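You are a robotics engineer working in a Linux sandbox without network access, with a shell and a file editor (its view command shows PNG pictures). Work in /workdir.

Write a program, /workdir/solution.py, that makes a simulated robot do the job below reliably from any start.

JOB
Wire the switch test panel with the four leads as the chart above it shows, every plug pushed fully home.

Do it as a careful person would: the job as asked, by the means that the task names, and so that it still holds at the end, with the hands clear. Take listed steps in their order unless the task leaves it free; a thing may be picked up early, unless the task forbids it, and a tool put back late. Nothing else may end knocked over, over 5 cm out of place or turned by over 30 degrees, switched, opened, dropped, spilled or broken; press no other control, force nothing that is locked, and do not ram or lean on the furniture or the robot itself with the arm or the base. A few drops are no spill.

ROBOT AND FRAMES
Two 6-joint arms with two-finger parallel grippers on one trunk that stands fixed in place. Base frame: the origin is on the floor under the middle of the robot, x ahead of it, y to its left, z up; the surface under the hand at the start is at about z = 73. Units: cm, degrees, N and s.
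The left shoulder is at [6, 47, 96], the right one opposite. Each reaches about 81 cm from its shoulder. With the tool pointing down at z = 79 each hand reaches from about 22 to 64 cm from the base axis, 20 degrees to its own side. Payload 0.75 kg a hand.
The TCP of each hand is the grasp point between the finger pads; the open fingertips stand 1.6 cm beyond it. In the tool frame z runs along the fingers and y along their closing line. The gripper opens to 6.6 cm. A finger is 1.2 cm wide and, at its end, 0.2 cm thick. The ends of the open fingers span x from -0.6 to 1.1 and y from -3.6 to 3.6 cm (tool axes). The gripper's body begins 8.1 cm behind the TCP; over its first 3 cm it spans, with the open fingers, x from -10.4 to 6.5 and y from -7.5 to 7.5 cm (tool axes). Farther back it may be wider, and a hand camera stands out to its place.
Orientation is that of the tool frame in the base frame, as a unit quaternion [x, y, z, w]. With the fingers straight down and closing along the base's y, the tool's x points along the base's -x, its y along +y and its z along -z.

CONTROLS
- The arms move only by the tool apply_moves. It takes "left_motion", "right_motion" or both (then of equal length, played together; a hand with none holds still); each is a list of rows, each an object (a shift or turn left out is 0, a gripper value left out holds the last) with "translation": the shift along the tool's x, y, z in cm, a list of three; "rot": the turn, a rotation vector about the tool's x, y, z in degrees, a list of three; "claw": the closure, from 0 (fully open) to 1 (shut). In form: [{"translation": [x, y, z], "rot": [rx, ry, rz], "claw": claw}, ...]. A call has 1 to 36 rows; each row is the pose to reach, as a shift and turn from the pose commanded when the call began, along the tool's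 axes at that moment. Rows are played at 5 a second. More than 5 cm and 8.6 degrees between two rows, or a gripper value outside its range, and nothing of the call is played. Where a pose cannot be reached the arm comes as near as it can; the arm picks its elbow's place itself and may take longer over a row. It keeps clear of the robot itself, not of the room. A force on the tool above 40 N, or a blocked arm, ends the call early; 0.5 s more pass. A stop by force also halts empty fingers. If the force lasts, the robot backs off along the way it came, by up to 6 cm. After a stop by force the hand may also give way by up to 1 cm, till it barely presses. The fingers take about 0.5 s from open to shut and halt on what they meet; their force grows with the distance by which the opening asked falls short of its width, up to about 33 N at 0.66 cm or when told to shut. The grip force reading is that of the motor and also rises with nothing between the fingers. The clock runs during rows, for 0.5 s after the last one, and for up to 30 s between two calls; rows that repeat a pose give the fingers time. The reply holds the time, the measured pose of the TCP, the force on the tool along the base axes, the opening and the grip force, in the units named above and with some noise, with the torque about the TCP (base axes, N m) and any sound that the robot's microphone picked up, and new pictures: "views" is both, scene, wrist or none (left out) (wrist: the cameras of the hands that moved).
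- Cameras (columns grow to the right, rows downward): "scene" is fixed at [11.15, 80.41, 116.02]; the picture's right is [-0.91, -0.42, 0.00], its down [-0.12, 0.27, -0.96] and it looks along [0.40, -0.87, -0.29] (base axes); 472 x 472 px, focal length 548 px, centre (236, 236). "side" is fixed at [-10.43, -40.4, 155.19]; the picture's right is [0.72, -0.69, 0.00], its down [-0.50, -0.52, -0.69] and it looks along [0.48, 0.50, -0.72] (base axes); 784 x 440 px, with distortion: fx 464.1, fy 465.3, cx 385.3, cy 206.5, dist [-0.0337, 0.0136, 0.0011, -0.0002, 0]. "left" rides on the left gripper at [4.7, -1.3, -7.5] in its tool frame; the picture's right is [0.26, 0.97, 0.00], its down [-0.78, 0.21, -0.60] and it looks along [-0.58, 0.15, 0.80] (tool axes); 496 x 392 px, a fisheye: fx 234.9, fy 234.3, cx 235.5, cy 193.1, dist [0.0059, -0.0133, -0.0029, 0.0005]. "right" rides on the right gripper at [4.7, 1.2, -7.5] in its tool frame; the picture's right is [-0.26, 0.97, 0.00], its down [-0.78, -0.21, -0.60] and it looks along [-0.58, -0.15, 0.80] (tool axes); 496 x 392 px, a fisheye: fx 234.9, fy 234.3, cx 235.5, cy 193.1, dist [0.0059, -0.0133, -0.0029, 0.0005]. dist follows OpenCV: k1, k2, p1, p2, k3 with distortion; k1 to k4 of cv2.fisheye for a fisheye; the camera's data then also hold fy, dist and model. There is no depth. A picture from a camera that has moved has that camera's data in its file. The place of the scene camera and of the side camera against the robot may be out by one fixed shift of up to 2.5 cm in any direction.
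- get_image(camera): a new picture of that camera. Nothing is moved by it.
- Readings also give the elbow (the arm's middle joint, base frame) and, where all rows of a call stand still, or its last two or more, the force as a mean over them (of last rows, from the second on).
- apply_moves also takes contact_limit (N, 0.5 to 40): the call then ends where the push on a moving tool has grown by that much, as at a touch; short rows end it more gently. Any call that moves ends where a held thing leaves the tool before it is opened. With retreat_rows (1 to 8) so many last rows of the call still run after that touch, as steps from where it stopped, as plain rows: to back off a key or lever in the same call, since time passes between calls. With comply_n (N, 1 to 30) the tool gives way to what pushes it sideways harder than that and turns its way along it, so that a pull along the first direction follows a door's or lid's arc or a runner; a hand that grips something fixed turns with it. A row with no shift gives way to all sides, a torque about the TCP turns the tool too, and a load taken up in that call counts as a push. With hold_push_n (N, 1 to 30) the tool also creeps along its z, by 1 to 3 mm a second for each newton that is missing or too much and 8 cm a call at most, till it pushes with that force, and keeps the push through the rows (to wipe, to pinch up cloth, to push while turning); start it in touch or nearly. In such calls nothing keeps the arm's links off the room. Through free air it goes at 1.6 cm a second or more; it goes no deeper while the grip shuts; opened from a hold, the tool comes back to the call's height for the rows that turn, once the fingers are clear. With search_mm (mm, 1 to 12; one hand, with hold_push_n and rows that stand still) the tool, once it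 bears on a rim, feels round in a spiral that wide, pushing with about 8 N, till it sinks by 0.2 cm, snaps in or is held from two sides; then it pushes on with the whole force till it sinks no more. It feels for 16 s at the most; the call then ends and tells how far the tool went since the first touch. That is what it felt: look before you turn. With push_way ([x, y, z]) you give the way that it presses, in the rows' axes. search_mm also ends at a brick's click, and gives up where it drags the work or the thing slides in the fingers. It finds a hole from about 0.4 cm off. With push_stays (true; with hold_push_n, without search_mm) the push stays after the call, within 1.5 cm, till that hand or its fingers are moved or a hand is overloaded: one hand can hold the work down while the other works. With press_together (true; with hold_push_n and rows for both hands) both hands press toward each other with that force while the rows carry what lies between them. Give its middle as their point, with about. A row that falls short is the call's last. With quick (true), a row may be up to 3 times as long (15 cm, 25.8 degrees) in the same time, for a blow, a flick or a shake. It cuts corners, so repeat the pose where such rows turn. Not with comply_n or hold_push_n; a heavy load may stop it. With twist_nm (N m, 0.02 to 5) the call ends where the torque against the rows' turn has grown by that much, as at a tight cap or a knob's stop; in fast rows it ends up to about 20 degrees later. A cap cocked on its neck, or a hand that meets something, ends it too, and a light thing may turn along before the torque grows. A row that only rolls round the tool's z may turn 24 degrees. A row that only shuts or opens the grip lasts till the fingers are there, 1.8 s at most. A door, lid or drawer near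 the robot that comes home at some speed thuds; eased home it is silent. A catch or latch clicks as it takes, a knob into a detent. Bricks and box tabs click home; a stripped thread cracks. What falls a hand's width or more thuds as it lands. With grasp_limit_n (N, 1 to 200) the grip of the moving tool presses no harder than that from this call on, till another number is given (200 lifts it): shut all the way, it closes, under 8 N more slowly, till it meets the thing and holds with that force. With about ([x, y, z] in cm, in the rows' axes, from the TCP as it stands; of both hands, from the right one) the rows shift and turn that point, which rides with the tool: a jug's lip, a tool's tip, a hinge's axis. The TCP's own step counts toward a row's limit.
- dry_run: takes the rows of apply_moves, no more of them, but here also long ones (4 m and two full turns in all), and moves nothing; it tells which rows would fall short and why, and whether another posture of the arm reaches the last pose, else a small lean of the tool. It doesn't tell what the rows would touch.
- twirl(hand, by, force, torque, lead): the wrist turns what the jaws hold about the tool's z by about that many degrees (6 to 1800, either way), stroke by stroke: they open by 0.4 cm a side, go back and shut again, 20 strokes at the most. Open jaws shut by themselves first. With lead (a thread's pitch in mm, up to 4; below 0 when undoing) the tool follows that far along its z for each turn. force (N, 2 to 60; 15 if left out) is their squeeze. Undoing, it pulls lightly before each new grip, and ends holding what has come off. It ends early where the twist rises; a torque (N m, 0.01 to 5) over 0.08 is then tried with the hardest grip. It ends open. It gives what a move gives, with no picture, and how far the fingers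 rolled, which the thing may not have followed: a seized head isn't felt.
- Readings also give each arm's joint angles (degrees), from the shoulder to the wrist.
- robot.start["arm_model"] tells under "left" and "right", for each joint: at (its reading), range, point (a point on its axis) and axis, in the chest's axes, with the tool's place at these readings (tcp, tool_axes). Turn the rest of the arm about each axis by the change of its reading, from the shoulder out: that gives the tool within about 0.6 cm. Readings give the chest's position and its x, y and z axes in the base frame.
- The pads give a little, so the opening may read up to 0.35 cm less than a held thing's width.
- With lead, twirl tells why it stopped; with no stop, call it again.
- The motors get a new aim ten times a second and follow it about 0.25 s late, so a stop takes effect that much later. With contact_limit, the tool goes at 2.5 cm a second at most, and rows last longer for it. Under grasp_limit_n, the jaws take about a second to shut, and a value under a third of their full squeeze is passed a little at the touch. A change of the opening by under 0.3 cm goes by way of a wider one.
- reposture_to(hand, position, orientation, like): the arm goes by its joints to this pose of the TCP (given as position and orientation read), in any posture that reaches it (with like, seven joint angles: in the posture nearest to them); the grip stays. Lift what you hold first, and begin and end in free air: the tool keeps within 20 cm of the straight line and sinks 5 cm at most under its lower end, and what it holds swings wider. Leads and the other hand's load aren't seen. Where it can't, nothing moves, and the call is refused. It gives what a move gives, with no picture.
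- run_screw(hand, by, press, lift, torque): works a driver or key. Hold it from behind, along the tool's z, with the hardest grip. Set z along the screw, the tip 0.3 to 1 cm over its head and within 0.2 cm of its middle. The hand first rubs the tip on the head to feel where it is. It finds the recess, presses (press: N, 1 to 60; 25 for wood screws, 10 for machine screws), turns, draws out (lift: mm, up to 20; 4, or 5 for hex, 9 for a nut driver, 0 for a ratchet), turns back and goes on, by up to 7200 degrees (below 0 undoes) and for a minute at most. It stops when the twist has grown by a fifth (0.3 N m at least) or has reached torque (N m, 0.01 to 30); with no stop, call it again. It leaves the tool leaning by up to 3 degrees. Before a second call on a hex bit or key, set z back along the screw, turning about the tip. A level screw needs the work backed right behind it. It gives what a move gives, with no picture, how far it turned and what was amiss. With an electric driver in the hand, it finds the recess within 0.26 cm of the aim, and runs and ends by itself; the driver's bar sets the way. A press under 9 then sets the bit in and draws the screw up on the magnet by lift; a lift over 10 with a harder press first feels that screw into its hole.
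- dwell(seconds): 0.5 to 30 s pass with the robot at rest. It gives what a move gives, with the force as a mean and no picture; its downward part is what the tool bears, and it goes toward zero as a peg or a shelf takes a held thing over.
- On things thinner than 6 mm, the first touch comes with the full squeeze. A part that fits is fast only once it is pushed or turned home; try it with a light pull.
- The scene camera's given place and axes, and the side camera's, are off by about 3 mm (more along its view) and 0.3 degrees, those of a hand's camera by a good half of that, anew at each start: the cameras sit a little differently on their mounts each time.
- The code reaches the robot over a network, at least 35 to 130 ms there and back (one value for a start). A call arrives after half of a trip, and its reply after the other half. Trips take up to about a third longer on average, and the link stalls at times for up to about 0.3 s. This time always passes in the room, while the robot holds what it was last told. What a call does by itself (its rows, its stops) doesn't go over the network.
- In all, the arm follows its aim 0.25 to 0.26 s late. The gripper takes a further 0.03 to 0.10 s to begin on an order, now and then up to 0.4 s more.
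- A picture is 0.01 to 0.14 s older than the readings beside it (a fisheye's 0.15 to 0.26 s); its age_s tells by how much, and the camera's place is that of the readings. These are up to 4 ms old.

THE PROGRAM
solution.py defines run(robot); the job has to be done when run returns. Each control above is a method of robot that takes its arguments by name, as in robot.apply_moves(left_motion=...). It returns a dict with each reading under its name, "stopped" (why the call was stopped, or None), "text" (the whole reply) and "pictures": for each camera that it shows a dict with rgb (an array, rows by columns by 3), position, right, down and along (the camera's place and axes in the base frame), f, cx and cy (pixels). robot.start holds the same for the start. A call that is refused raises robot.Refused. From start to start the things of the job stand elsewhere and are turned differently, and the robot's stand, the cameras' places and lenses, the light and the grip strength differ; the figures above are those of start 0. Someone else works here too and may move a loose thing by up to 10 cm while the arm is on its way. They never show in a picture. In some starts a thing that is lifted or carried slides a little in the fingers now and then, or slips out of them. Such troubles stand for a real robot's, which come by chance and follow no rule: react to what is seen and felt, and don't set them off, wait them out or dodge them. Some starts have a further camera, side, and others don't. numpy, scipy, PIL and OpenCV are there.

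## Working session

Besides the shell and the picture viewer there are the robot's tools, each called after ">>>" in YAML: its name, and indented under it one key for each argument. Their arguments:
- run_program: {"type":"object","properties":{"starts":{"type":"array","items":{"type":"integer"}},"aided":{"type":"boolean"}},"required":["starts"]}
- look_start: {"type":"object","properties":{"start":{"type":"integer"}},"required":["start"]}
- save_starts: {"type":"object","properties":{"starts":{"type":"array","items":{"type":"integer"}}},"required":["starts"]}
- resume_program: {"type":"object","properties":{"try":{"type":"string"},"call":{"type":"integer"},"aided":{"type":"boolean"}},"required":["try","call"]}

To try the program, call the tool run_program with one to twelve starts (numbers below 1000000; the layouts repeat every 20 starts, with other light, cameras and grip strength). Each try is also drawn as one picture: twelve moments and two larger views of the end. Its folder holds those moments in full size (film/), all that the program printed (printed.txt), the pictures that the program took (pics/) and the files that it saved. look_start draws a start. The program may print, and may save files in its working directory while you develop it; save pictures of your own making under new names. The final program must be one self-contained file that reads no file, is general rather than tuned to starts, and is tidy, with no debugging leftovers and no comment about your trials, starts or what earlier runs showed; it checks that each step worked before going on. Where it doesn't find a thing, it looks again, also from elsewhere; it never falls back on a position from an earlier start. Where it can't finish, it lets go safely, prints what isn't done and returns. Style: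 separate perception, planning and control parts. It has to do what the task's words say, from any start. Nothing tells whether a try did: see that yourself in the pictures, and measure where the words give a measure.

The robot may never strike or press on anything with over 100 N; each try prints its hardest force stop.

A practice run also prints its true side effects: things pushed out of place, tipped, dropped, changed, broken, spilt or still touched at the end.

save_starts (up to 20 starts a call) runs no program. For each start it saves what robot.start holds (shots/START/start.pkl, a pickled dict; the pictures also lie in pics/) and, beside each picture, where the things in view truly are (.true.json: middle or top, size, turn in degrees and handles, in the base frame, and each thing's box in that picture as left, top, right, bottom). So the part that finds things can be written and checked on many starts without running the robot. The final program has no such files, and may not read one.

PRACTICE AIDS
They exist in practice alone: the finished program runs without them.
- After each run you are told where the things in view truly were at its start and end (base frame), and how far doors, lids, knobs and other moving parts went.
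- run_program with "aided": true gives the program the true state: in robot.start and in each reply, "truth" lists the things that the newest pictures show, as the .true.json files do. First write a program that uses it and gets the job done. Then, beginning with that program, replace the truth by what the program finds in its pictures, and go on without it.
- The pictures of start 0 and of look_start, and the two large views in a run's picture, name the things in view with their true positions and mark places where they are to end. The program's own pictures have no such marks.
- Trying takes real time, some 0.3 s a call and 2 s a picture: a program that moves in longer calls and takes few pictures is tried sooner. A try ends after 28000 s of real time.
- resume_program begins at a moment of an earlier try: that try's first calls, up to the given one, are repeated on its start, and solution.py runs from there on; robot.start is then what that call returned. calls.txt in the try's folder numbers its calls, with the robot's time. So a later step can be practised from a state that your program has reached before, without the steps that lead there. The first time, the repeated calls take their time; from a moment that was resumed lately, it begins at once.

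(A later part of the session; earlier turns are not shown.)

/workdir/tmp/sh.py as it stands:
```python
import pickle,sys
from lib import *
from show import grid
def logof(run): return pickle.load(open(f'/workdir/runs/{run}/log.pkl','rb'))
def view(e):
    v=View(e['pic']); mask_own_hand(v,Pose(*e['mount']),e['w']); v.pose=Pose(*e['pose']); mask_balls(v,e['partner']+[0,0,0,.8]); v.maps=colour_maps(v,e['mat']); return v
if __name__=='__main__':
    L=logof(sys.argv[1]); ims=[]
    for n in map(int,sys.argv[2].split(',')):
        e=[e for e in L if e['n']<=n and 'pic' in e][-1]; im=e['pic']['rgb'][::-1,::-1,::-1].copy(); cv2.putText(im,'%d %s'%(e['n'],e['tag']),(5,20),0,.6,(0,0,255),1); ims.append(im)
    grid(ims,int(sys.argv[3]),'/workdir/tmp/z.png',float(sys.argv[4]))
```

View /workdir/tmp/z.png

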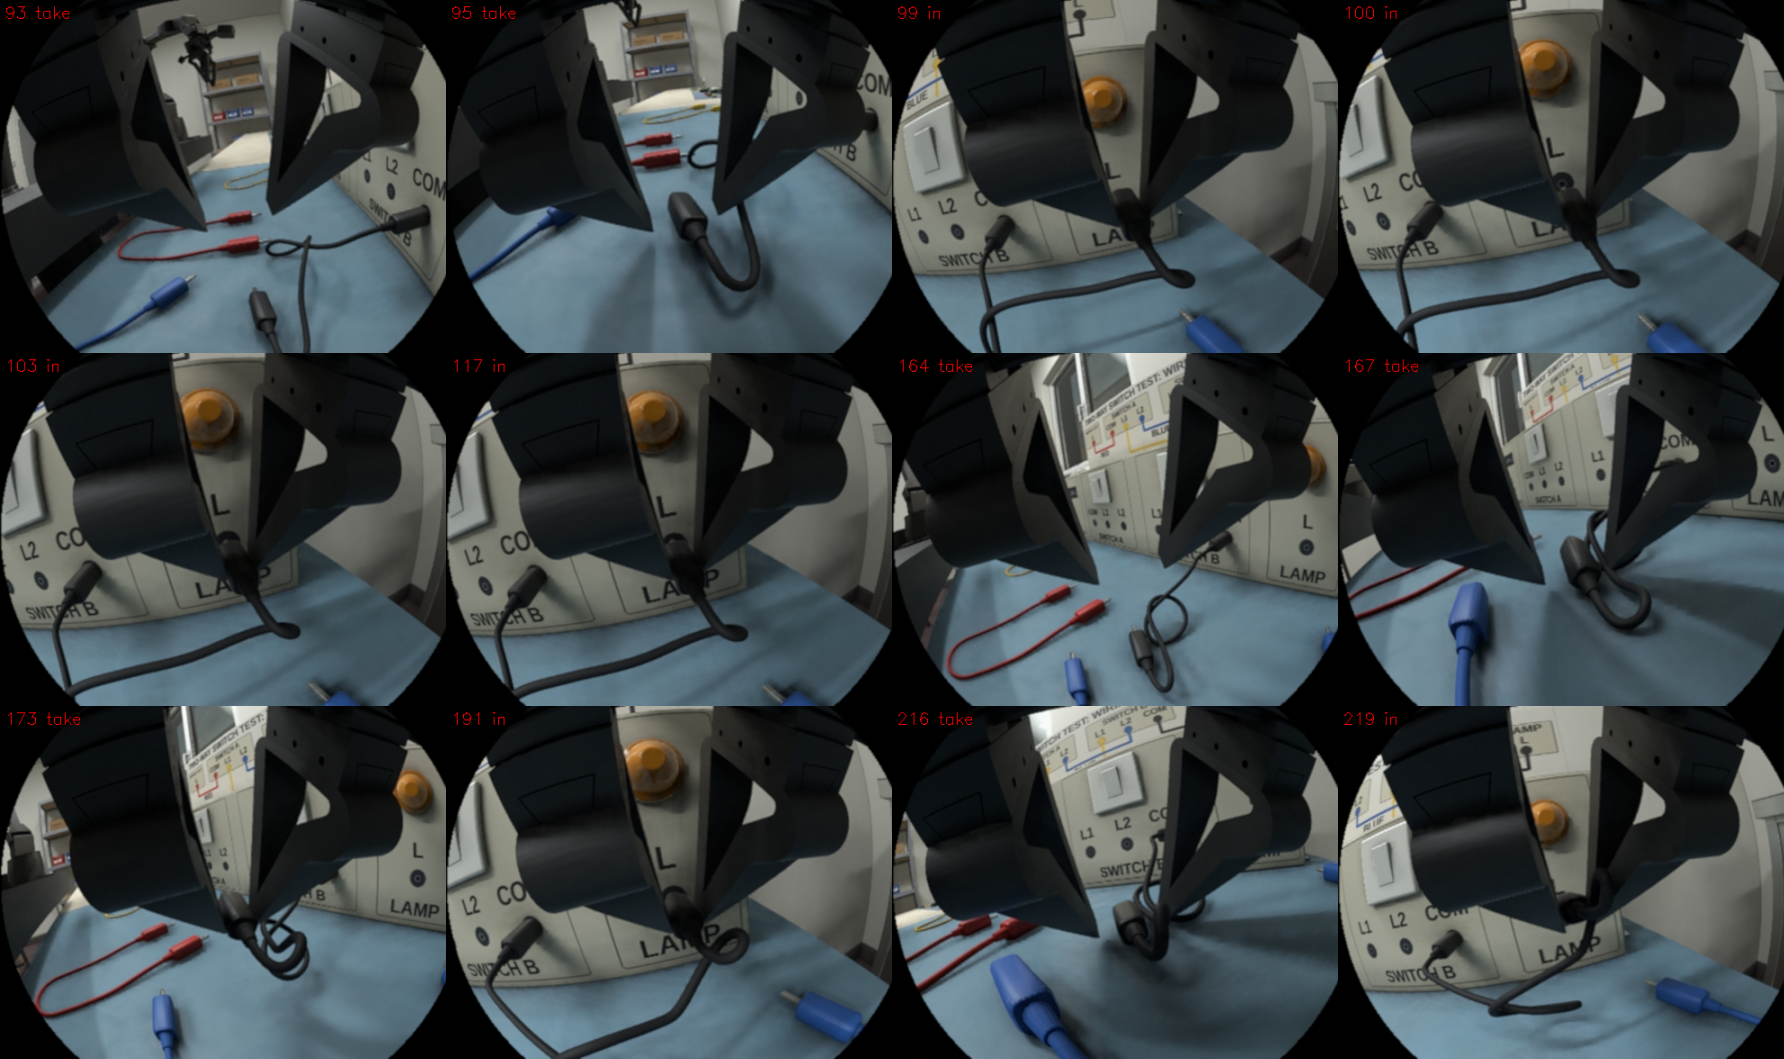

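```bash
cd /workdir && cat src/11_model.py src/21_plugs.py src/22_survey.py
```

```text
# ======================================================================================
# Shapes of the things.  Panel frame: origin at the middle of the face's foot, x into the
# panel, y to the left, z up from the bench.
# ======================================================================================

SOCKET_Y = np.array([25.0, 15.5, 10.0, 4.5, -4.5, -10.0, -15.5, -25.0])
SOCKET_Z = 5.0
SOCKETS = np.array([[0.0, y, SOCKET_Z] for y in SOCKET_Y])
CHART_DOTS = SOCKETS + [9.0, 0.0, 20.5]
DOTS = np.vstack([SOCKETS, CHART_DOTS])
DOT_RADIUS = 0.8
FRAME_SIDES = [(29.2, 20.8), (18.46, 1.52), (-1.54, -18.46), (-20.8, -29.2)]
FRAME_FOOT, FRAME_HEAD = 0.86, 16.49
FACE_FOOT = np.array([(0.0, y, 0.22) for y in np.arange(-28.5, 29.0, 1.5)])
BENCH_Z = 73.0

# Two convex pieces of one finger in the tool frame, y counted outward from its pad.
FINGER = [np.array([(-0.3, 0, 1.6), (0.85, 0, 1.6), (0.85, 0.2, 1.6), (-0.3, 0.2, 1.6), (1.3, 0.3, -4.6),
                    (-1.2, 0.1, -4.6), (1.7, 2.7, -3.4), (-1.2, 2.7, -3.4)]),
          np.array([(1.3, 0.3, -4.6), (-1.2, 0.1, -4.6), (1.7, 2.9, -3.1), (1.7, 3.5, -4.0), (-1.2, 3.5, -4.0),
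                    (1.6, 0.8, -8.0), (-1.2, 0.2, -8.0), (1.6, 3.3, -8.0), (-1.0, 3.3, -8.0)])]
# The outline of a fingertip as its hand's camera sees it: outer edge, the end, inner edge.
FINGERTIP = np.array([(1.19, 1.17, -0.4), (0.85, 0.06, 1.6), (-0.22, 0.06, 1.6), (-0.5, 0.07, -0.4)])


# Plug frame: origin at the middle of the body's front, x along the pin.
COLOURS = ("red", "yellow", "blue", "black")
PLUG_HALF, PLUG_LENGTH, PIN_LENGTH, NECK_LENGTH = 0.645, 3.2, 1.4, 1.0


def lathe(*sections):
    """Corners of a convex solid along x; each section is (x, half width, corner radius)."""
    angles = np.radians([quarter + within for quarter in (0, 90, 180, 270) for within in (1, 45, 89)])
    around = np.column_stack([np.cos(angles), np.sin(angles)])
    return np.vstack([np.column_stack([np.full(len(angles), x), np.sign(around) * (half - radius) + radius * around])
                      for x, half, radius in sections])


PLUG_BODY = lathe((0.0, PLUG_HALF - 0.145, 0.225), (-0.145, PLUG_HALF, 0.37),
                  (0.145 - PLUG_LENGTH, PLUG_HALF, 0.37), (-PLUG_LENGTH, PLUG_HALF - 0.145, 0.225))
PLUG_NECK = lathe((-PLUG_LENGTH, 0.475, 0.475), (-PLUG_LENGTH - NECK_LENGTH, 0.275, 0.275))
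PLUG_PIN = lathe((0.0, 0.22, 0.22), (PIN_LENGTH, 0.22, 0.22))
PLUG_TAIL = lathe((-PLUG_LENGTH - NECK_LENGTH + 0.15, 0.3, 0.3), (-PLUG_LENGTH - NECK_LENGTH - 1.5, 0.4, 0.4))
PLUG_MIDDLE = np.array([-PLUG_LENGTH / 2.0, 0.0, 0.0])
PIN_TIP = np.array([PIN_LENGTH, 0.0, 0.0])
CABLE_ROOT = np.array([-PLUG_LENGTH - NECK_LENGTH, 0.0, 0.0])


def frame_points():
    """Points on the outlines printed round the four fields of the face, and the lines' directions."""
    points, along = [], []
    for left, right in FRAME_SIDES:
        for y in (left, right):
            for z in np.arange(FRAME_FOOT + 0.9, FRAME_HEAD - 0.8, 1.0):
                points.append((0.0, y, z))
                along.append((0.0, 0.0, 1.0))
        for z in (FRAME_FOOT, FRAME_HEAD):
            for y in np.arange(right + 1.0, left - 0.9, 1.25):
                points.append((0.0, y, z))
                along.append((0.0, 1.0, 0.0))
    return np.array(points), np.array(along)


FRAME_POINTS, FRAME_ALONG = frame_points()


# ======================================================================================
# Perception: the plugs
# ======================================================================================

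MAT_POINTS = np.array([(x, y, 0.0) for x in np.arange(-24.0, -0.9, 1.0) for y in np.arange(-32.0, 32.1, 1.0)])


def ramp(values, low, high):
    return np.clip((values - low) / (high - low), 0.0, 1.0)


def mat_colour(view):
    """The mat's colour in this picture, which stands for the light and the camera's cast; None if unseen."""
    pixels = view.pixels(MAT_POINTS)
    seen = sample(view.clear, pixels) > 0.99
    return np.median(sample(view.image, pixels[seen]), axis=0) if seen.sum() > 20 else None


def colour_maps(view, mat):
    """For each lead's colour, how much each pixel looks like it (0 to 1)."""
    light = cv2.GaussianBlur(view.image, (0, 0), 0.5) / mat.astype(np.float32) + 0.03
    total = light.sum(axis=2)
    red, green, blue = np.moveaxis(light / total[..., None], 2, 0)
    maps = {"red": ramp(red - green, 0.1, 0.42) * ramp(green - blue, 0.17, 0.1),
            "yellow": ramp(green - blue, 0.07, 0.2) * ramp(red - green, 0.34, 0.24),
            "blue": ramp(blue - red, 0.03, 0.17)}
    small = np.where(view.clear > 0.0, np.clip(total * 40.0, 0.0, 255.0), 110.0).astype(np.uint8)[::4, ::4]
    around = cv2.resize(cv2.medianBlur(small, 21), total.shape[::-1]) / 40.0 + 0.05
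    warmth = cv2.GaussianBlur(red - blue, (0, 0), 0.7)
    grey = ramp(warmth, 0.0, 0.07) * ramp(warmth, 0.18, 0.12)
    darkness = ramp(total / np.minimum(around, 3.6), 0.62 + 0.36 * grey, 0.32 + 0.3 * grey)
    maps["black"] = darkness * ramp(cv2.dilate(sum(maps.values()), np.ones((3, 3), np.uint8)), 0.7, 0.2)
    return {colour: image.astype(np.float32) for colour, image in maps.items()}


def plug_outline(view, plug):
    """Points of the plug frame on the outline of body and neck, their pixels and outward normals."""
    solids = (PLUG_BODY, PLUG_NECK, PLUG_TAIL, PLUG_PIN)
    corners = [view.pixels(plug.out(solid)) for solid in solids]
    hulls = [cv2.convexHull(c.astype(np.float32), returnPoints=False).ravel() for c in corners]
    rims = [c[hull] for c, hull in zip(corners, hulls)]
    edges = [np.roll(rim, -1, axis=0) - rim for rim in rims]
    outward = [unit(edge + 1e-9)[:, ::-1] * [1.0, -1.0] for edge in edges]
    points, normals = [], []
    for index, count in ((0, 48), (1, 14)):
        ends = np.r_[0.0, np.cumsum(np.linalg.norm(edges[index], axis=1))]
        places = np.interp((np.arange(count) + 0.5) / count * ends[-1], ends, np.arange(len(ends)))
        first, share = places.astype(int), (places % 1.0)[:, None]
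        rim = solids[index][hulls[index]]
        found = rim[first] * (1.0 - share) + np.roll(rim, -1, axis=0)[first] * share
        pixels, free = view.pixels(plug.out(found)), np.ones(count, bool)
        for other in set(range(len(solids))) - {index}:
            free &= ((pixels[:, None] - rims[other]) * outward[other]).sum(axis=2).max(axis=1) > 0.5
        points.append(found[free])
        normals.append(outward[index][first[free]])
    points = np.vstack(points)
    return points, view.pixels(plug.out(points)), np.vstack(normals)


def pixels_per_cm(view, point):
    return view.focal[0] / np.linalg.norm(point - view.pose.p)


def likeness(view, image, plug, shifts):
    """How well the plug's shape, moved by each of `shifts` (pixels), lies on a colour map."""
    points, pixels, normals = plug_outline(view, plug)
    margin = 0.8 + 0.15 * pixels_per_cm(view, plug.p)
    rim = pixels + shifts[:, None]
    inner, outer = rim - margin * normals, rim + margin * normals
    clear = sample(view.clear, inner) * sample(view.clear, outer)
    fall = clear * (sample(image, inner) - sample(image, outer))
    axis = np.diff(view.pixels(plug.out([(-PLUG_LENGTH, 0.0, 0.0), (0.0, 0.0, 0.0)])), axis=0)[0]
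    left = normals @ [-axis[1], axis[0]] > 0.0
    flanks = [fall[:, half].sum(axis=1) / (0.7 * clear[:, half].sum(axis=1) + 0.3 * half.sum() + 1e-6)
              for half in (left, ~left)]

    def cover(xs, ys=(0.0,)):
        places = plug.out([[(x, y, 0.0) for y in ys] for x in xs])
        at = view.pixels(places) + shifts[:, None, None]
        seen = sample(view.clear, at) * (places[..., 0] < -0.5)
        return (seen * sample(image, at) + 0.4 * (1.0 - seen)).max(axis=2).mean(axis=1)

    core = cover([-0.5, -1.1, -1.8, -2.5, -3.3, -3.8])
    cable = cover([-4.4, -4.9, -5.4, -5.9], [-0.4, -0.2, 0.0, 0.2, 0.4]) - cover([2.0, 2.4, 2.8], [-0.2, 0.0, 0.2])
    return 0.3 * np.minimum(*flanks) + 0.3 * np.mean(flanks, axis=0) + 0.25 * core + 0.15 * cable


def fit_score(view, image, plug):
    return float(likeness(view, image, plug, np.zeros((1, 2)))[0])


def shift_grid(reach, count):
    steps = np.linspace(-reach, reach, count)
    return np.array(list(itertools.product(steps, steps)))


def lying_plug(middle, yaw):
    return Pose(middle - about_z(yaw) @ PLUG_MIDDLE, about_z(yaw))


def flat(plug):
    return lying_plug(np.r_[plug.out(PLUG_MIDDLE)[:2], PLUG_HALF], yaw_of(plug.R[:, 0]))


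def resting(plug):
    """A lying plug's pose rid of the fit's noise: flat on the mat unless it clearly is propped up."""
    lift = max(plug.out(PLUG_MIDDLE)[2] - PLUG_HALF - 0.1, 0.0)
    pitch = -np.degrees(np.arcsin(plug.R[2, 0])) * ramp(lift, 0.05, 0.3)
    return flat(plug).shifted(lift * UP) @ Pose(PLUG_MIDDLE, about_y(pitch)) @ Pose(-PLUG_MIDDLE)


@dataclass
class Sighting:
    """A plug's pose, its covariance in the plug's own axes, and how well the picture bears it out."""
    pose: Pose
    covariance: np.ndarray
    score: float = 0.0

    @property
    def middle(self):
        return self.pose.out(PLUG_MIDDLE)

    @property
    def yaw(self):
        return yaw_of(self.pose.R[:, 0])


def fit_plug(view, image, guess, covariance, reaches=(0.45, 0.3, 0.2, 0.15)):
    """Refine a guessed plug pose, known to within `covariance`, on the edges of its colour map."""
    prior, step, scale = np.linalg.inv(covariance), np.zeros(6), pixels_per_cm(view, guess.p)
    for reach in reaches:
        points, pixels, normals = plug_outline(view, guess.nudged(step))
        half = int(2.0 * max(reach * scale, 1.5)) + 4
        offsets = np.arange(-half, half + 1) / 2.0
        strip = pixels[:, None] + offsets[:, None] * normals[:, None]
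        profile, clear = sample(image, strip), sample(view.clear, strip) > 0.99
        fall = (profile[:, :-6] - profile[:, 6:]) * (clear[:, :-6] & clear[:, 6:])
        best = 1 + np.argmax(fall[:, 1:-1] / (1.0 + 0.5 * (offsets[4:-4] / offsets[-4]) ** 2), axis=1)
        rows = np.arange(len(best))
        window = np.clip(best[:, None] + np.arange(-1, 7), 0, 2 * half - 1)
        drop = np.maximum(-np.diff(profile, axis=1) * (clear[:, 1:] & clear[:, :-1]), 0.0)[rows[:, None], window] + 1e-6
        edge = pixels + ((drop * (offsets[window] + 0.25)).sum(axis=1) / drop.sum(axis=1))[:, None] * normals
        strength = ramp(fall[rows, best], 0.15, 0.55)
        tolerance = 0.4 + 0.2 * reach * scale
        for _ in range(4):
            errors = np.array([((view.pixels(guess.nudged(step + 1e-3 * e).out(points)) - edge) * normals).sum(axis=1)
                               for e in np.vstack([np.zeros(6), np.eye(6)])])
            error, slope = errors[0], (errors[1:] - errors[0]).T / 1e-3
            agreement = strength / (1.0 + (error / tolerance) ** 2)
            weight = agreement / (1.5 * tolerance) ** 2
            information = slope.T @ (weight[:, None] * slope) + prior
            step = step - np.linalg.solve(information, slope.T @ (weight * error) + prior @ step)
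    seen = clear[:, half - 3] & clear[:, half + 3]
    return Sighting(guess.nudged(step), np.linalg.inv(information), agreement[seen].sum() / max(seen.sum(), 8))


def lying_spread(slide, yaw):
    """How a plug on the mat may differ from a guess: along and across the mat, and a little off it."""
    return np.diag([slide, slide, 0.2, 3.0, 4.0, yaw]) ** 2


def drift(cm, degrees):
    """What to add to a lying plug's covariance from one picture to the next."""
    return np.diag([cm, cm, 0.03, degrees, degrees, degrees]) ** 2


def plug_at(view, image, middle):
    """The lying plug that best explains a blob of colour."""
    centre, shifts = view.pixels(middle), shift_grid(1.0 * pixels_per_cm(view, middle), 9)
    trials = [(likeness(view, image, lying_plug(middle, yaw), shifts), yaw) for yaw in range(0, 360, 15)]
    scores, yaw = max(trials, key=lambda trial: trial[0].max())
    guess = lying_plug(view.on_level(centre + shifts[np.argmax(scores)], middle[2]), yaw)
    sighting = fit_plug(view, image, guess, lying_spread(0.6, 15.0))
    sighting.score = fit_score(view, image, sighting.pose)
    return sighting


PLAN_CELL = 0.2
PLAN = np.stack(np.meshgrid(np.arange(-42.0, -0.3, PLAN_CELL), np.arange(-34.6, 48.0, PLAN_CELL), [PLUG_HALF],
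                            indexing="ij"), axis=-1)[:, :, 0]


def find_plugs(view, image, most=5):
    """All plugs of one colour map that lie on the bench in front of the panel, the likeliest first."""
    pixels = view.pixels(PLAN)
    near = np.linalg.norm(PLAN - view.pose.p, axis=-1) < min(48.0, 3.2 * view.pose.p[2])
    plan = sample(image * view.clear, pixels) * near
    blobs = cv2.GaussianBlur(plan, (0, 0), 0.45 / PLAN_CELL) - cv2.GaussianBlur(plan, (0, 0), 2.0 / PLAN_CELL)
    blobs = cv2.GaussianBlur(blobs, (0, 0), 0.3 / PLAN_CELL)
    rows, columns = np.nonzero((blobs == ndimage.maximum_filter(blobs, int(2.2 / PLAN_CELL))) & (blobs > 0.27))
    order = np.argsort(-blobs[rows, columns])[:most]
    found = []
    for sighting in sorted((plug_at(view, image, middle) for middle in PLAN[rows, columns][order]), key=lambda s: -s.score):
        if sighting.score > 0.45 and all(np.linalg.norm(sighting.middle - other.middle) > 1.2 for other in found):
            found.append(sighting)
    return found


# ======================================================================================
# Perception: what several pictures tell together
# ======================================================================================

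PLUG_AXIS = np.array([(x, 0.0, 0.0) for x in np.arange(-PLUG_LENGTH - NECK_LENGTH, 0.1, 0.6)])
# The chart's inks as logarithms of their red, green and blue against its paper.
INKS = {"red": (-0.15, -1.25, -1.25), "yellow": (0.05, -0.1, -1.25), "blue": (-1.2, -0.75, -0.1), "black": (-1.4, -1.35, -1.3)}

SEATED_SPREAD = np.diag([0.4, 0.03, 0.03, 20.0, 2.0, 2.0]) ** 2
HELD_SPREAD = np.diag([0.25, 0.06, 0.25, 2.0, 4.0, 1.2]) ** 2


def read_chart(views):
    """For each colour the two sockets under its dots on the chart; None unless the pictures settle it."""
    core = np.array([(0.0, y, z) for y, z in shift_grid(0.3, 3)])
    rim = np.array([(0.0, 1.5 * np.cos(a), 1.5 * np.sin(a)) for a in np.radians(np.arange(0, 360, 20))])
    inks = np.array([INKS[colour] for colour in COLOURS])
    misfit, looks = np.zeros((len(SOCKETS), len(COLOURS))), np.zeros(len(SOCKETS))
    for view, (index, dot) in itertools.product(views, enumerate(CHART_DOTS)):
        if sample(view.clear, view.pixels(dot + rim)).min() > 0.99:
            paper = np.percentile(sample(view.image, view.pixels(dot + rim)), 80, axis=0)
            ink = np.log((sample(view.image, view.pixels(dot + core)).mean(axis=0) + 3.0) / paper)
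            misfit[index] += np.linalg.norm((ink - inks) - 0.6 * (ink - inks).mean(axis=1, keepdims=True), axis=1)
            looks[index] += 1
    colours = np.argmin(misfit, axis=1)
    wiring = {colour: np.nonzero(colours == k)[0].tolist() for k, colour in enumerate(COLOURS)}
    return wiring if looks.all() and all(len(pair) == 2 for pair in wiring.values()) else None


def view_weight(view, plug):
    """How much a picture can tell of a plug there: more when near, from above and in the clear."""
    share = sample(view.clear, view.pixels(plug.out(PLUG_AXIS))).mean()
    steepness = unit(view.pose.p - plug.p)[2]
    return float(ramp(share, 0.5, 1.0) * steepness * pixels_per_cm(view, plug.p) ** 2)


def joint_sighting(views, colour, plug):
    """Fit a lying plug to all the pictures that show its place, and score it on them."""
    weights = np.array([view_weight(view, plug) for view in views])
    useful = [(weights[k], views[k]) for k in np.argsort(weights) if weights[k] > 0.15 * weights.max()]
    sighting = Sighting(plug, lying_spread(0.5, 10.0))
    for _, view in useful:
        sighting = fit_plug(view, view.maps[colour], sighting.pose, sighting.covariance + drift(0.1, 1.0))
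    scores = [likeness(view, view.maps[colour], sighting.pose, shift_grid(0.2 * pixels_per_cm(view, plug.p), 3)).max()
              for _, view in useful]
    total = sum(weight for weight, _ in useful)
    sighting.score = float(np.dot(scores, [weight for weight, _ in useful]) / (total + 2.0))
    return sighting


def locate_plugs(views, colour, count, before):
    """Up to `count` lying plugs of a colour that the pictures agree on; `before` is where they were last seen."""
    found = [joint_sighting(views, colour, flat(plug.pose)) for plug in before]
    if len(found) == count and all(plug.score > 0.75 and np.linalg.norm(plug.middle - old.middle) < 0.5
                                   for plug, old in zip(found, before)):
        return found
    seeds = []
    for view in views:
        if colour not in view.plugs:
            view.plugs[colour] = find_plugs(view, view.maps[colour])
        for seed in view.plugs[colour]:
            if all(np.linalg.norm(seed.middle - other.middle) > 0.5 or abs(wrap(seed.yaw - other.yaw)) > 15.0 for other in seeds):
                seeds.append(seed)
    trials = found + [joint_sighting(views, colour, lying_plug(seed.middle + shift * heading(seed.yaw), seed.yaw + flip))
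                      for seed in seeds for flip, shift in ((0.0, 0.0), (180.0, -0.4))]
    found = []
    for trial in sorted(trials, key=lambda trial: -trial.score):
        if trial.score > 0.4 and not any(same_place(trial.pose, other.pose) for other in found):
            found.append(trial)
    return found[:count]


def same_place(a, b):
    """Whether two plugs would lie in each other."""
    gaps = np.linalg.norm(a.out(PLUG_AXIS[2:])[:, None] - b.out(PLUG_AXIS[2:]), axis=-1)
    return gaps.min() < 0.75


def plan_maps(views):
    """For each colour a map of the bench from above: how far the pictures agree that its lead lies there."""
    points = PLAN - 0.35 * UP
    totals, weights = dict.fromkeys(COLOURS, 0.0), 1e-9
    for view in views:
        pixels = view.pixels(points)
        weight = sample(view.clear, pixels) / np.linalg.norm(points - view.pose.p, axis=-1) ** 4
        totals = {colour: total + weight * sample(view.maps[colour], pixels) for colour, total in totals.items()}
        weights = weights + weight
    return {colour: (total / weights).astype(np.float32) for colour, total in totals.items()}


def on_plan(plan, points):
    return sample(plan, (points - PLAN[0, 0])[..., 1::-1] / PLAN_CELL)


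def trace_cable(plan, plug, length=13):
    """Poses along the cable behind a lying plug, one for each cm as far as the map shows it."""
    poses = [flat(plug) @ Pose(CABLE_ROOT)]
    behind = np.array([(x, 0.0, 0.0) for x in (-0.5, -1.0, -1.5, -2.0)])
    while len(poses) <= length:
        bends = [poses[-1] @ Pose(R=about_z(bend)) for bend in (0, -6, 6, -12, 12, -20, 20)]
        best = max(bends, key=lambda pose: on_plan(plan, pose.out(behind)).mean())
        if on_plan(plan, best.out(behind)).mean() < 0.15:
            break
        poses.append(best @ Pose(behind[1]))
    return poses[1:]


def strand(views, colours, points):
    """How surely a cable of one of the colours passes through each point: it must show there in every picture."""
    best = np.zeros(points.shape[:-1])
    for colour in colours:
        least, looks = np.ones(points.shape[:-1]), np.zeros(points.shape[:-1])
        for view in views:
            pixels = view.pixels(points)
            seen = (sample(view.clear, pixels) > 0.99) & (np.linalg.norm(points - view.pose.p, axis=-1) < 42.0)
            if colour == "black":
                # The shaded foot of the panel looks much like the black cable.
                seen &= np.abs(view.on_level(pixels, 0.0)[..., 0] - 1.0) > 1.8
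            widened = cv2.dilate(view.maps[colour], np.ones((3, 3), np.uint8))
            least = np.where(seen, np.minimum(least, sample(widened, pixels)), least)
            looks += seen
        best = np.maximum(best, least * (looks >= 2))
    return best


def seated_plug(views, colour, socket):
    """How well the pictures show a plug of that colour in a socket, and by how much it stands out of it."""
    guess = Pose(SOCKETS[socket])
    weights = np.array([view_weight(view, guess) for view in views])
    found = []
    for view, weight in zip(views, weights):
        if weight > 0.2 * weights.max():
            image = view.maps[colour]
            fits = [fit_plug(view, image, guess.shifted([-gap, 0.0, 0.0]), SEATED_SPREAD) for gap in (0.0, 0.7)]
            plug = max(fits, key=lambda fit: fit_score(view, image, fit.pose)).pose
            found.append((sample(image, view.pixels(plug.out(PLUG_AXIS[1:4]))).mean(), -plug.p[0], weight))
    if not found:
        return None
    scores, gaps, weights = np.transpose(found)
    return float(np.average(scores, weights=weights)), float(np.average(gaps, weights=weights))


def held_plug(view, mount, opening, colour, guess):
    """The plug between the fingers, which may have slid or swung there from the pose `guess`."""
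    view = copy.copy(view)
    # Only the finger on the camera's side hides the plug, but a black plug doesn't stand out from the other one.
    mask_own_hand(view, mount, opening, 2, (1.0, -1.0) if colour == "black" else (np.sign(mount.p[1]),))
    glare = cv2.dilate((view.rgb.min(axis=2) > 200).astype(np.uint8), np.ones((5, 5), np.uint8))
    view.clear[glare > 0] = 0.0
    near = fit_plug(view, view.maps[colour], guess, HELD_SPREAD)
    if near.score > 0.55:
        return near
    middle = Pose(PLUG_MIDDLE)
    slips = [guess @ middle.nudged([x, 0.0, z, 0.0, pitch, 0.0]) @ middle.inverse()
             for x in (-0.6, 0.0, 0.6) for z in (-0.45, 0.0, 0.45) for pitch in (-12.0, 0.0, 12.0)]
    far = max((fit_plug(view, view.maps[colour], pose, HELD_SPREAD) for pose in slips),
              key=lambda fit: fit.score - 0.04 * np.linalg.norm(guess.step_to(fit.pose) / np.sqrt(np.diag(HELD_SPREAD))))
    return far if far.score > near.score + 0.15 else near
```

```bash
cd /workdir && cat src/10_geometry.py; cat tmp/sim.py tmp/rp.py
```

```text
"""Wire the two-way switch test panel as its chart shows.

Units are cm, degrees and N.  The parts, in order: geometry, perception, planning, control, the job.
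"""
import contextlib
import copy
import itertools
from dataclasses import dataclass

import cv2
import numpy as np
from scipy import ndimage
from scipy.spatial import ConvexHull, cKDTree
from scipy.spatial.transform import Rotation

# ======================================================================================
# Geometry
# ======================================================================================

SIDES = ("left", "right")
UP = np.array([0.0, 0.0, 1.0])


def turn(axes, angles):
    return Rotation.from_euler(axes, angles, degrees=True).as_matrix()


def about_z(angle):
    c, s = np.cos(np.radians(angle)), np.sin(np.radians(angle))
    return np.array([[c, -s, 0.0], [s, c, 0.0], [0.0, 0.0, 1.0]])


def about_y(angle):
    c, s = np.cos(np.radians(angle)), np.sin(np.radians(angle))
    return np.array([[c, 0.0, s], [0.0, 1.0, 0.0], [-s, 0.0, c]])


def unit(v):
    return v / np.linalg.norm(v, axis=-1, keepdims=True)


def heading(yaw):
    return np.stack([np.cos(np.radians(yaw)), np.sin(np.radians(yaw)), np.zeros_like(yaw)], axis=-1)


def yaw_of(v):
    return np.degrees(np.arctan2(np.asarray(v)[..., 1], np.asarray(v)[..., 0]))


def wrap(angle):
    return (angle + 180.0) % 360.0 - 180.0


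def tool_axes(yaw, tilt, roll=0.0):
    """Fingers down, closing across the heading `yaw`, their tips swung forward by `tilt`."""
    return turn("ZXY", [yaw, roll, -tilt]) @ np.diag([-1.0, 1.0, -1.0])


class Pose:
    """A rigid placement: origin p, and axes as the columns of R."""

    def __init__(self, p=(0.0, 0.0, 0.0), R=None):
        self.p = np.array(p, float)
        self.R = np.eye(3) if R is None else np.array(R, float)

    def __matmul__(self, other):
        return Pose(self.p + self.R @ other.p, self.R @ other.R)

    def inverse(self):
        return Pose(-self.R.T @ self.p, self.R.T)

    def out(self, points):
        return np.asarray(points, float) @ self.R.T + self.p

    def into(self, points):
        return (np.asarray(points, float) - self.p) @ self.R

    def shifted(self, shift):
        return Pose(self.p + shift, self.R)

    def nudged(self, step):
        """Shifted by step[:3] and turned by the rotation vector step[3:], both in its own axes."""
        return self @ Pose(step[:3], Rotation.from_rotvec(step[3:], degrees=True).as_matrix())

    def step_to(self, other):
        return np.r_[self.into(other.p), Rotation.from_matrix(self.R.T @ other.R).as_rotvec(degrees=True)]

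    def toward(self, other, share):
        return self.nudged(self.step_to(other) * share)


class View:
    """One picture with its lens; `pose` places the camera, `reported` is where the robot says it is."""

    def __init__(self, picture):
        self.rgb = picture["rgb"]
        axes = np.column_stack([picture["right"], picture["down"], picture["along"]])
        self.reported = Pose(picture["position"], Rotation.from_matrix(axes).as_matrix())
        self.pose = self.reported
        self.focal = np.array([picture["f"], picture.get("fy", picture["f"])])
        self.centre = np.array([picture["cx"], picture["cy"]])
        self.lens = np.asarray(picture["dist"], float)
        self.image = self.rgb.astype(np.float32)
        self.tone = np.log(self.image.mean(axis=2) + 8.0)
        self.warmth = cv2.GaussianBlur(np.log((self.image[..., 0] + 8.0) / (self.image[..., 2] + 8.0)), (0, 0), 0.7)
        self.clear = np.ones(self.tone.shape, np.float32)
        self.maps, self.plugs = {}, {}

    def _stretch(self, angle):
        return 1.0 + angle ** 2 * np.polyval(self.lens[::-1], angle ** 2)

    def pixels(self, points, pose=None):
        q = (pose or self.pose).into(points)
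        radius = np.hypot(q[..., 0], q[..., 1]) + 1e-9
        angle = np.minimum(np.arctan2(radius, q[..., 2]), 1.6)
        return q[..., :2] * (angle * self._stretch(angle) / radius)[..., None] * self.focal + self.centre

    def rays(self, pixels):
        x = (np.asarray(pixels, float) - self.centre) / self.focal
        radius = np.linalg.norm(x, axis=-1) + 1e-9
        angle = radius
        for _ in range(4):
            angle = radius / self._stretch(angle)
        q = np.concatenate([x * (np.sin(angle) / radius)[..., None], np.cos(angle)[..., None]], axis=-1)
        return q @ self.pose.R.T

    def on_level(self, pixels, z):
        rays = self.rays(pixels)
        return self.pose.p + rays * ((z - self.pose.p[2]) / rays[..., 2])[..., None]


def sample(image, pixels):
    """The image's values at an array of (column, row) places; 0 outside it."""
    flat = np.asarray(pixels, np.float32).reshape(-1, 2)
    rows = len(flat) // 1024 + 1
    table = np.resize(flat, (rows * 1024, 2)).reshape(rows, 1024, 2)
    values = cv2.remap(image, table, None, cv2.INTER_LINEAR, borderMode=cv2.BORDER_CONSTANT)
    return values.reshape((-1,) + image.shape[2:])[:len(flat)].reshape(np.shape(pixels)[:-1] + image.shape[2:])


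def climb(score, start, steps, rounds=4, span=2):
    """Maximise score(rows of parameters) on grids that close in on the best place."""
    best, steps = np.array(start, float), np.array(steps, float)
    grid = np.array(list(itertools.product(range(-span, span + 1), repeat=len(best))), float)
    for _ in range(rounds):
        trials = best + grid * steps
        values = score(trials)
        best, steps = trials[np.argmax(values)], steps / 2.0
    return best, float(values.max())


import lib
from rp import *
LAY=pickle.load(open('layouts.pkl','rb'))
COL={'red':(40,40,220),'yellow':(0,200,230),'blue':(220,90,30),'black':(0,0,0)}
S=3.4
def px(x,y): return (int((47-y)*S),int((3-x)*S))
def dense(p): return np.vstack([a+np.linspace(0,1,12)[:,None]*(b-a) for a,b in zip(p,p[1:])])
def draw(sc,P,text):
    im=np.full((int(43*S),int(85*S),3),225,np.uint8)
    cv2.rectangle(im,px(3,30),px(0,-30),(150,150,150),-1); cv2.line(im,px(17.5-P[0],47),px(17.5-P[0],-40),(90,90,90),1)
    for c in COLOURS:
        cv2.polylines(im,[np.array([px(*p) for p in sc.lay([c])])],False,COL[c],1)
        for e in sc.ends(c): cv2.line(im,px(*e.p[:2]),px(*e.out([-3.6,0,0])[:2]),COL[c],4)
    cv2.putText(im,text,(3,im.shape[0]-4),0,.38,(0,0,0),1); return im
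def fake_plan(sc):
    out={}
    for c in COLOURS:
        im=np.zeros(PLAN.shape[:2],np.float32); cv2.polylines(im,[((sc.lay([c])-PLAN[0,0,:2])[:,::-1]/PLAN_CELL).astype(int)],False,1.0,2)
        for e in sc.ends(c): cv2.polylines(im,[((e.out([(0,0,0),(-3.6,0,0)])-PLAN[0,0])[:,1::-1]/PLAN_CELL).astype(int)],False,1.0,6)
        out[c]=im
    return out
def simulate(k,sc=None,models=None):
    P,T=LAY[k%20]; st=pickle.load(open('/workdir/shots/0/start.pkl','rb'))
    if sc is None:
        models={side:Kinematics(st['arm_model'][side],np.array(st['chest position'])).placed(Pose([P[0],P[1],73]).inverse(),np.zeros(6),Pose()) for side in SIDES}
        sc=Scene(); sc.wiring=dict(red=[0,1],yellow=[2,4],blue=[3,5],black=[6,7])
        for c in COLOURS:
            sc.loose[c]=[Sighting(lying_plug(np.r_[np.array(t['centre'][:2])-P[:2],PLUG_HALF]-0.2*heading(t['yaw']+90.0),t['yaw']+90.0),np.eye(6),1) for t in T if t['name']==c+' plug']
    lib.plan_maps=lambda views: fake_plan(sc)
    Reach.fouled=lambda self,colour,tool,opening: gaps_to(tool.out([0.3,0,0.8]),dense(sc.lay([c for c in COLOURS if c!=colour])))<0.25*opening
    hist=[]; ims=[draw(sc,P,'%d P=%d,%d'%(k,*P[:2]))]; t0=time.time()
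    while len(sc.filled)<8 and len(hist)<24:
        m=Planner(models,sc,hist).next_move()
        if m is None: print(k,'DEAD END'); break
        m.worked=True; hist.append(m)
        mates=[p for p in sc.loose[m.colour] if p is not m.plug]
        new=Pose(SOCKETS[m.socket]) if m.spot is None else m.spot
        sc.loose[m.colour]=[] if m.spot is None else [Sighting(new,np.eye(6),1)]
        if m.spot is None: sc.filled.add(m.socket)
        for p in mates:
            _,(mid,),(yaw,)=lead_after(p.pose,new.out(PLUG_MIDDLE)[None],np.array([yaw_of(new.R[:,0])]))
            sc.loose[m.colour].append(Sighting(lying_plug(mid,yaw),np.eye(6),1))
        ims.append(draw(sc,P,'%s %s %.1f %s'%(m.colour,m.grip.side,m.cost,'F'*int(m.grip.fouled)+'C'*m.grip.by_cable)))
    print(k,len(hist),'moves %.0fs'%(time.time()-t0),' '.join(m.colour[::2][:3]+m.grip.side[0].upper()+('F'*int(m.grip.fouled))+('C'*m.grip.by_cable)+('>%d'%m.socket if m.spot is None else '(%d,%d,%d)'%(*m.spot.out(PLUG_MIDDLE)[:2].round(),round(yaw_of(m.spot.R[:,0]))))+':%.0f'%m.cost for m in hist),flush=True)
    return ims
if __name__=='__main__':
    for k in map(int,sys.argv[1].split(',')): grid(simulate(k),5,'sim%d.png'%k,1.0)
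from sh import *
import time
np.set_printoptions(precision=2,suppress=True,linewidth=200)
def restore(run,n,L=None):
    L=L or logof(run); e=[e for e in L[:n] if 'scene' in e][-1]; s=e['scene']
    sc=Scene(); sc.wiring=s['wiring']; sc.filled=set(s['filled']); sc.served=set(s['filled'])
    sc.loose={c:[Sighting(Pose(p,R),cov,score) for p,R,cov,score in ps] for c,ps in s['loose'].items()}
    sc.views=[view(x) for x in [x for x in L[:e['n']] if 'pic' in x][-s['nviews']:]]
    st=pickle.load(open('/workdir/shots/0/start.pkl','rb'))
    models={side:Kinematics(st['arm_model'][side],np.array(st['chest position'])).placed(Pose(m[0],m[1]),m[2],Pose(m[3],m[4])) for side,m in s['models'].items()}
    return sc,models
def desc(m):
    if m is None: return 'none'
    z=m.grip.tool.R[:,2]
    return ' '.join(map(str,(m.colour,m.plug.middle[:2],round(m.plug.yaw),m.grip.side,'tilt',round(np.degrees(np.arctan2(z[0],-z[2]))),'rev' if m.grip.tool.R[1,1]<0 else '','open',m.grip.opening,'FOULED'*int(m.grip.fouled),'CABLE'*m.grip.by_cable,'cost %.1f'%m.cost,'->',m.socket if m.spot is None else (m.spot.out(PLUG_MIDDLE)[:2],round(yaw_of(m.spot.R[:,0]))))))
if __name__=='__main__':
    for a in sys.argv[1:]:
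        run,n=a.split(':'); sc,models=restore(run,int(n)); P=Planner(models,sc,[])
        print(a,sorted(sc.filled))
        for c,ps in sc.loose.items():
            for p in ps:
                gs=P.grips(c,p,CARRYING_GRIPS)
                print('  ',c,p.middle,round(p.yaw),[(g.side[0],round(np.degrees(np.arctan2(g.tool.R[0,2],-g.tool.R[2,2]))),'rev'*int(g.tool.R[1,1]<0),g.opening,'F'*int(g.fouled)) for g in gs],'spots',np.isfinite(P.spot_costs(c,p)).sum())
        t=time.time(); print('  ',desc(P.next_move()),round(time.time()-t,1))
```

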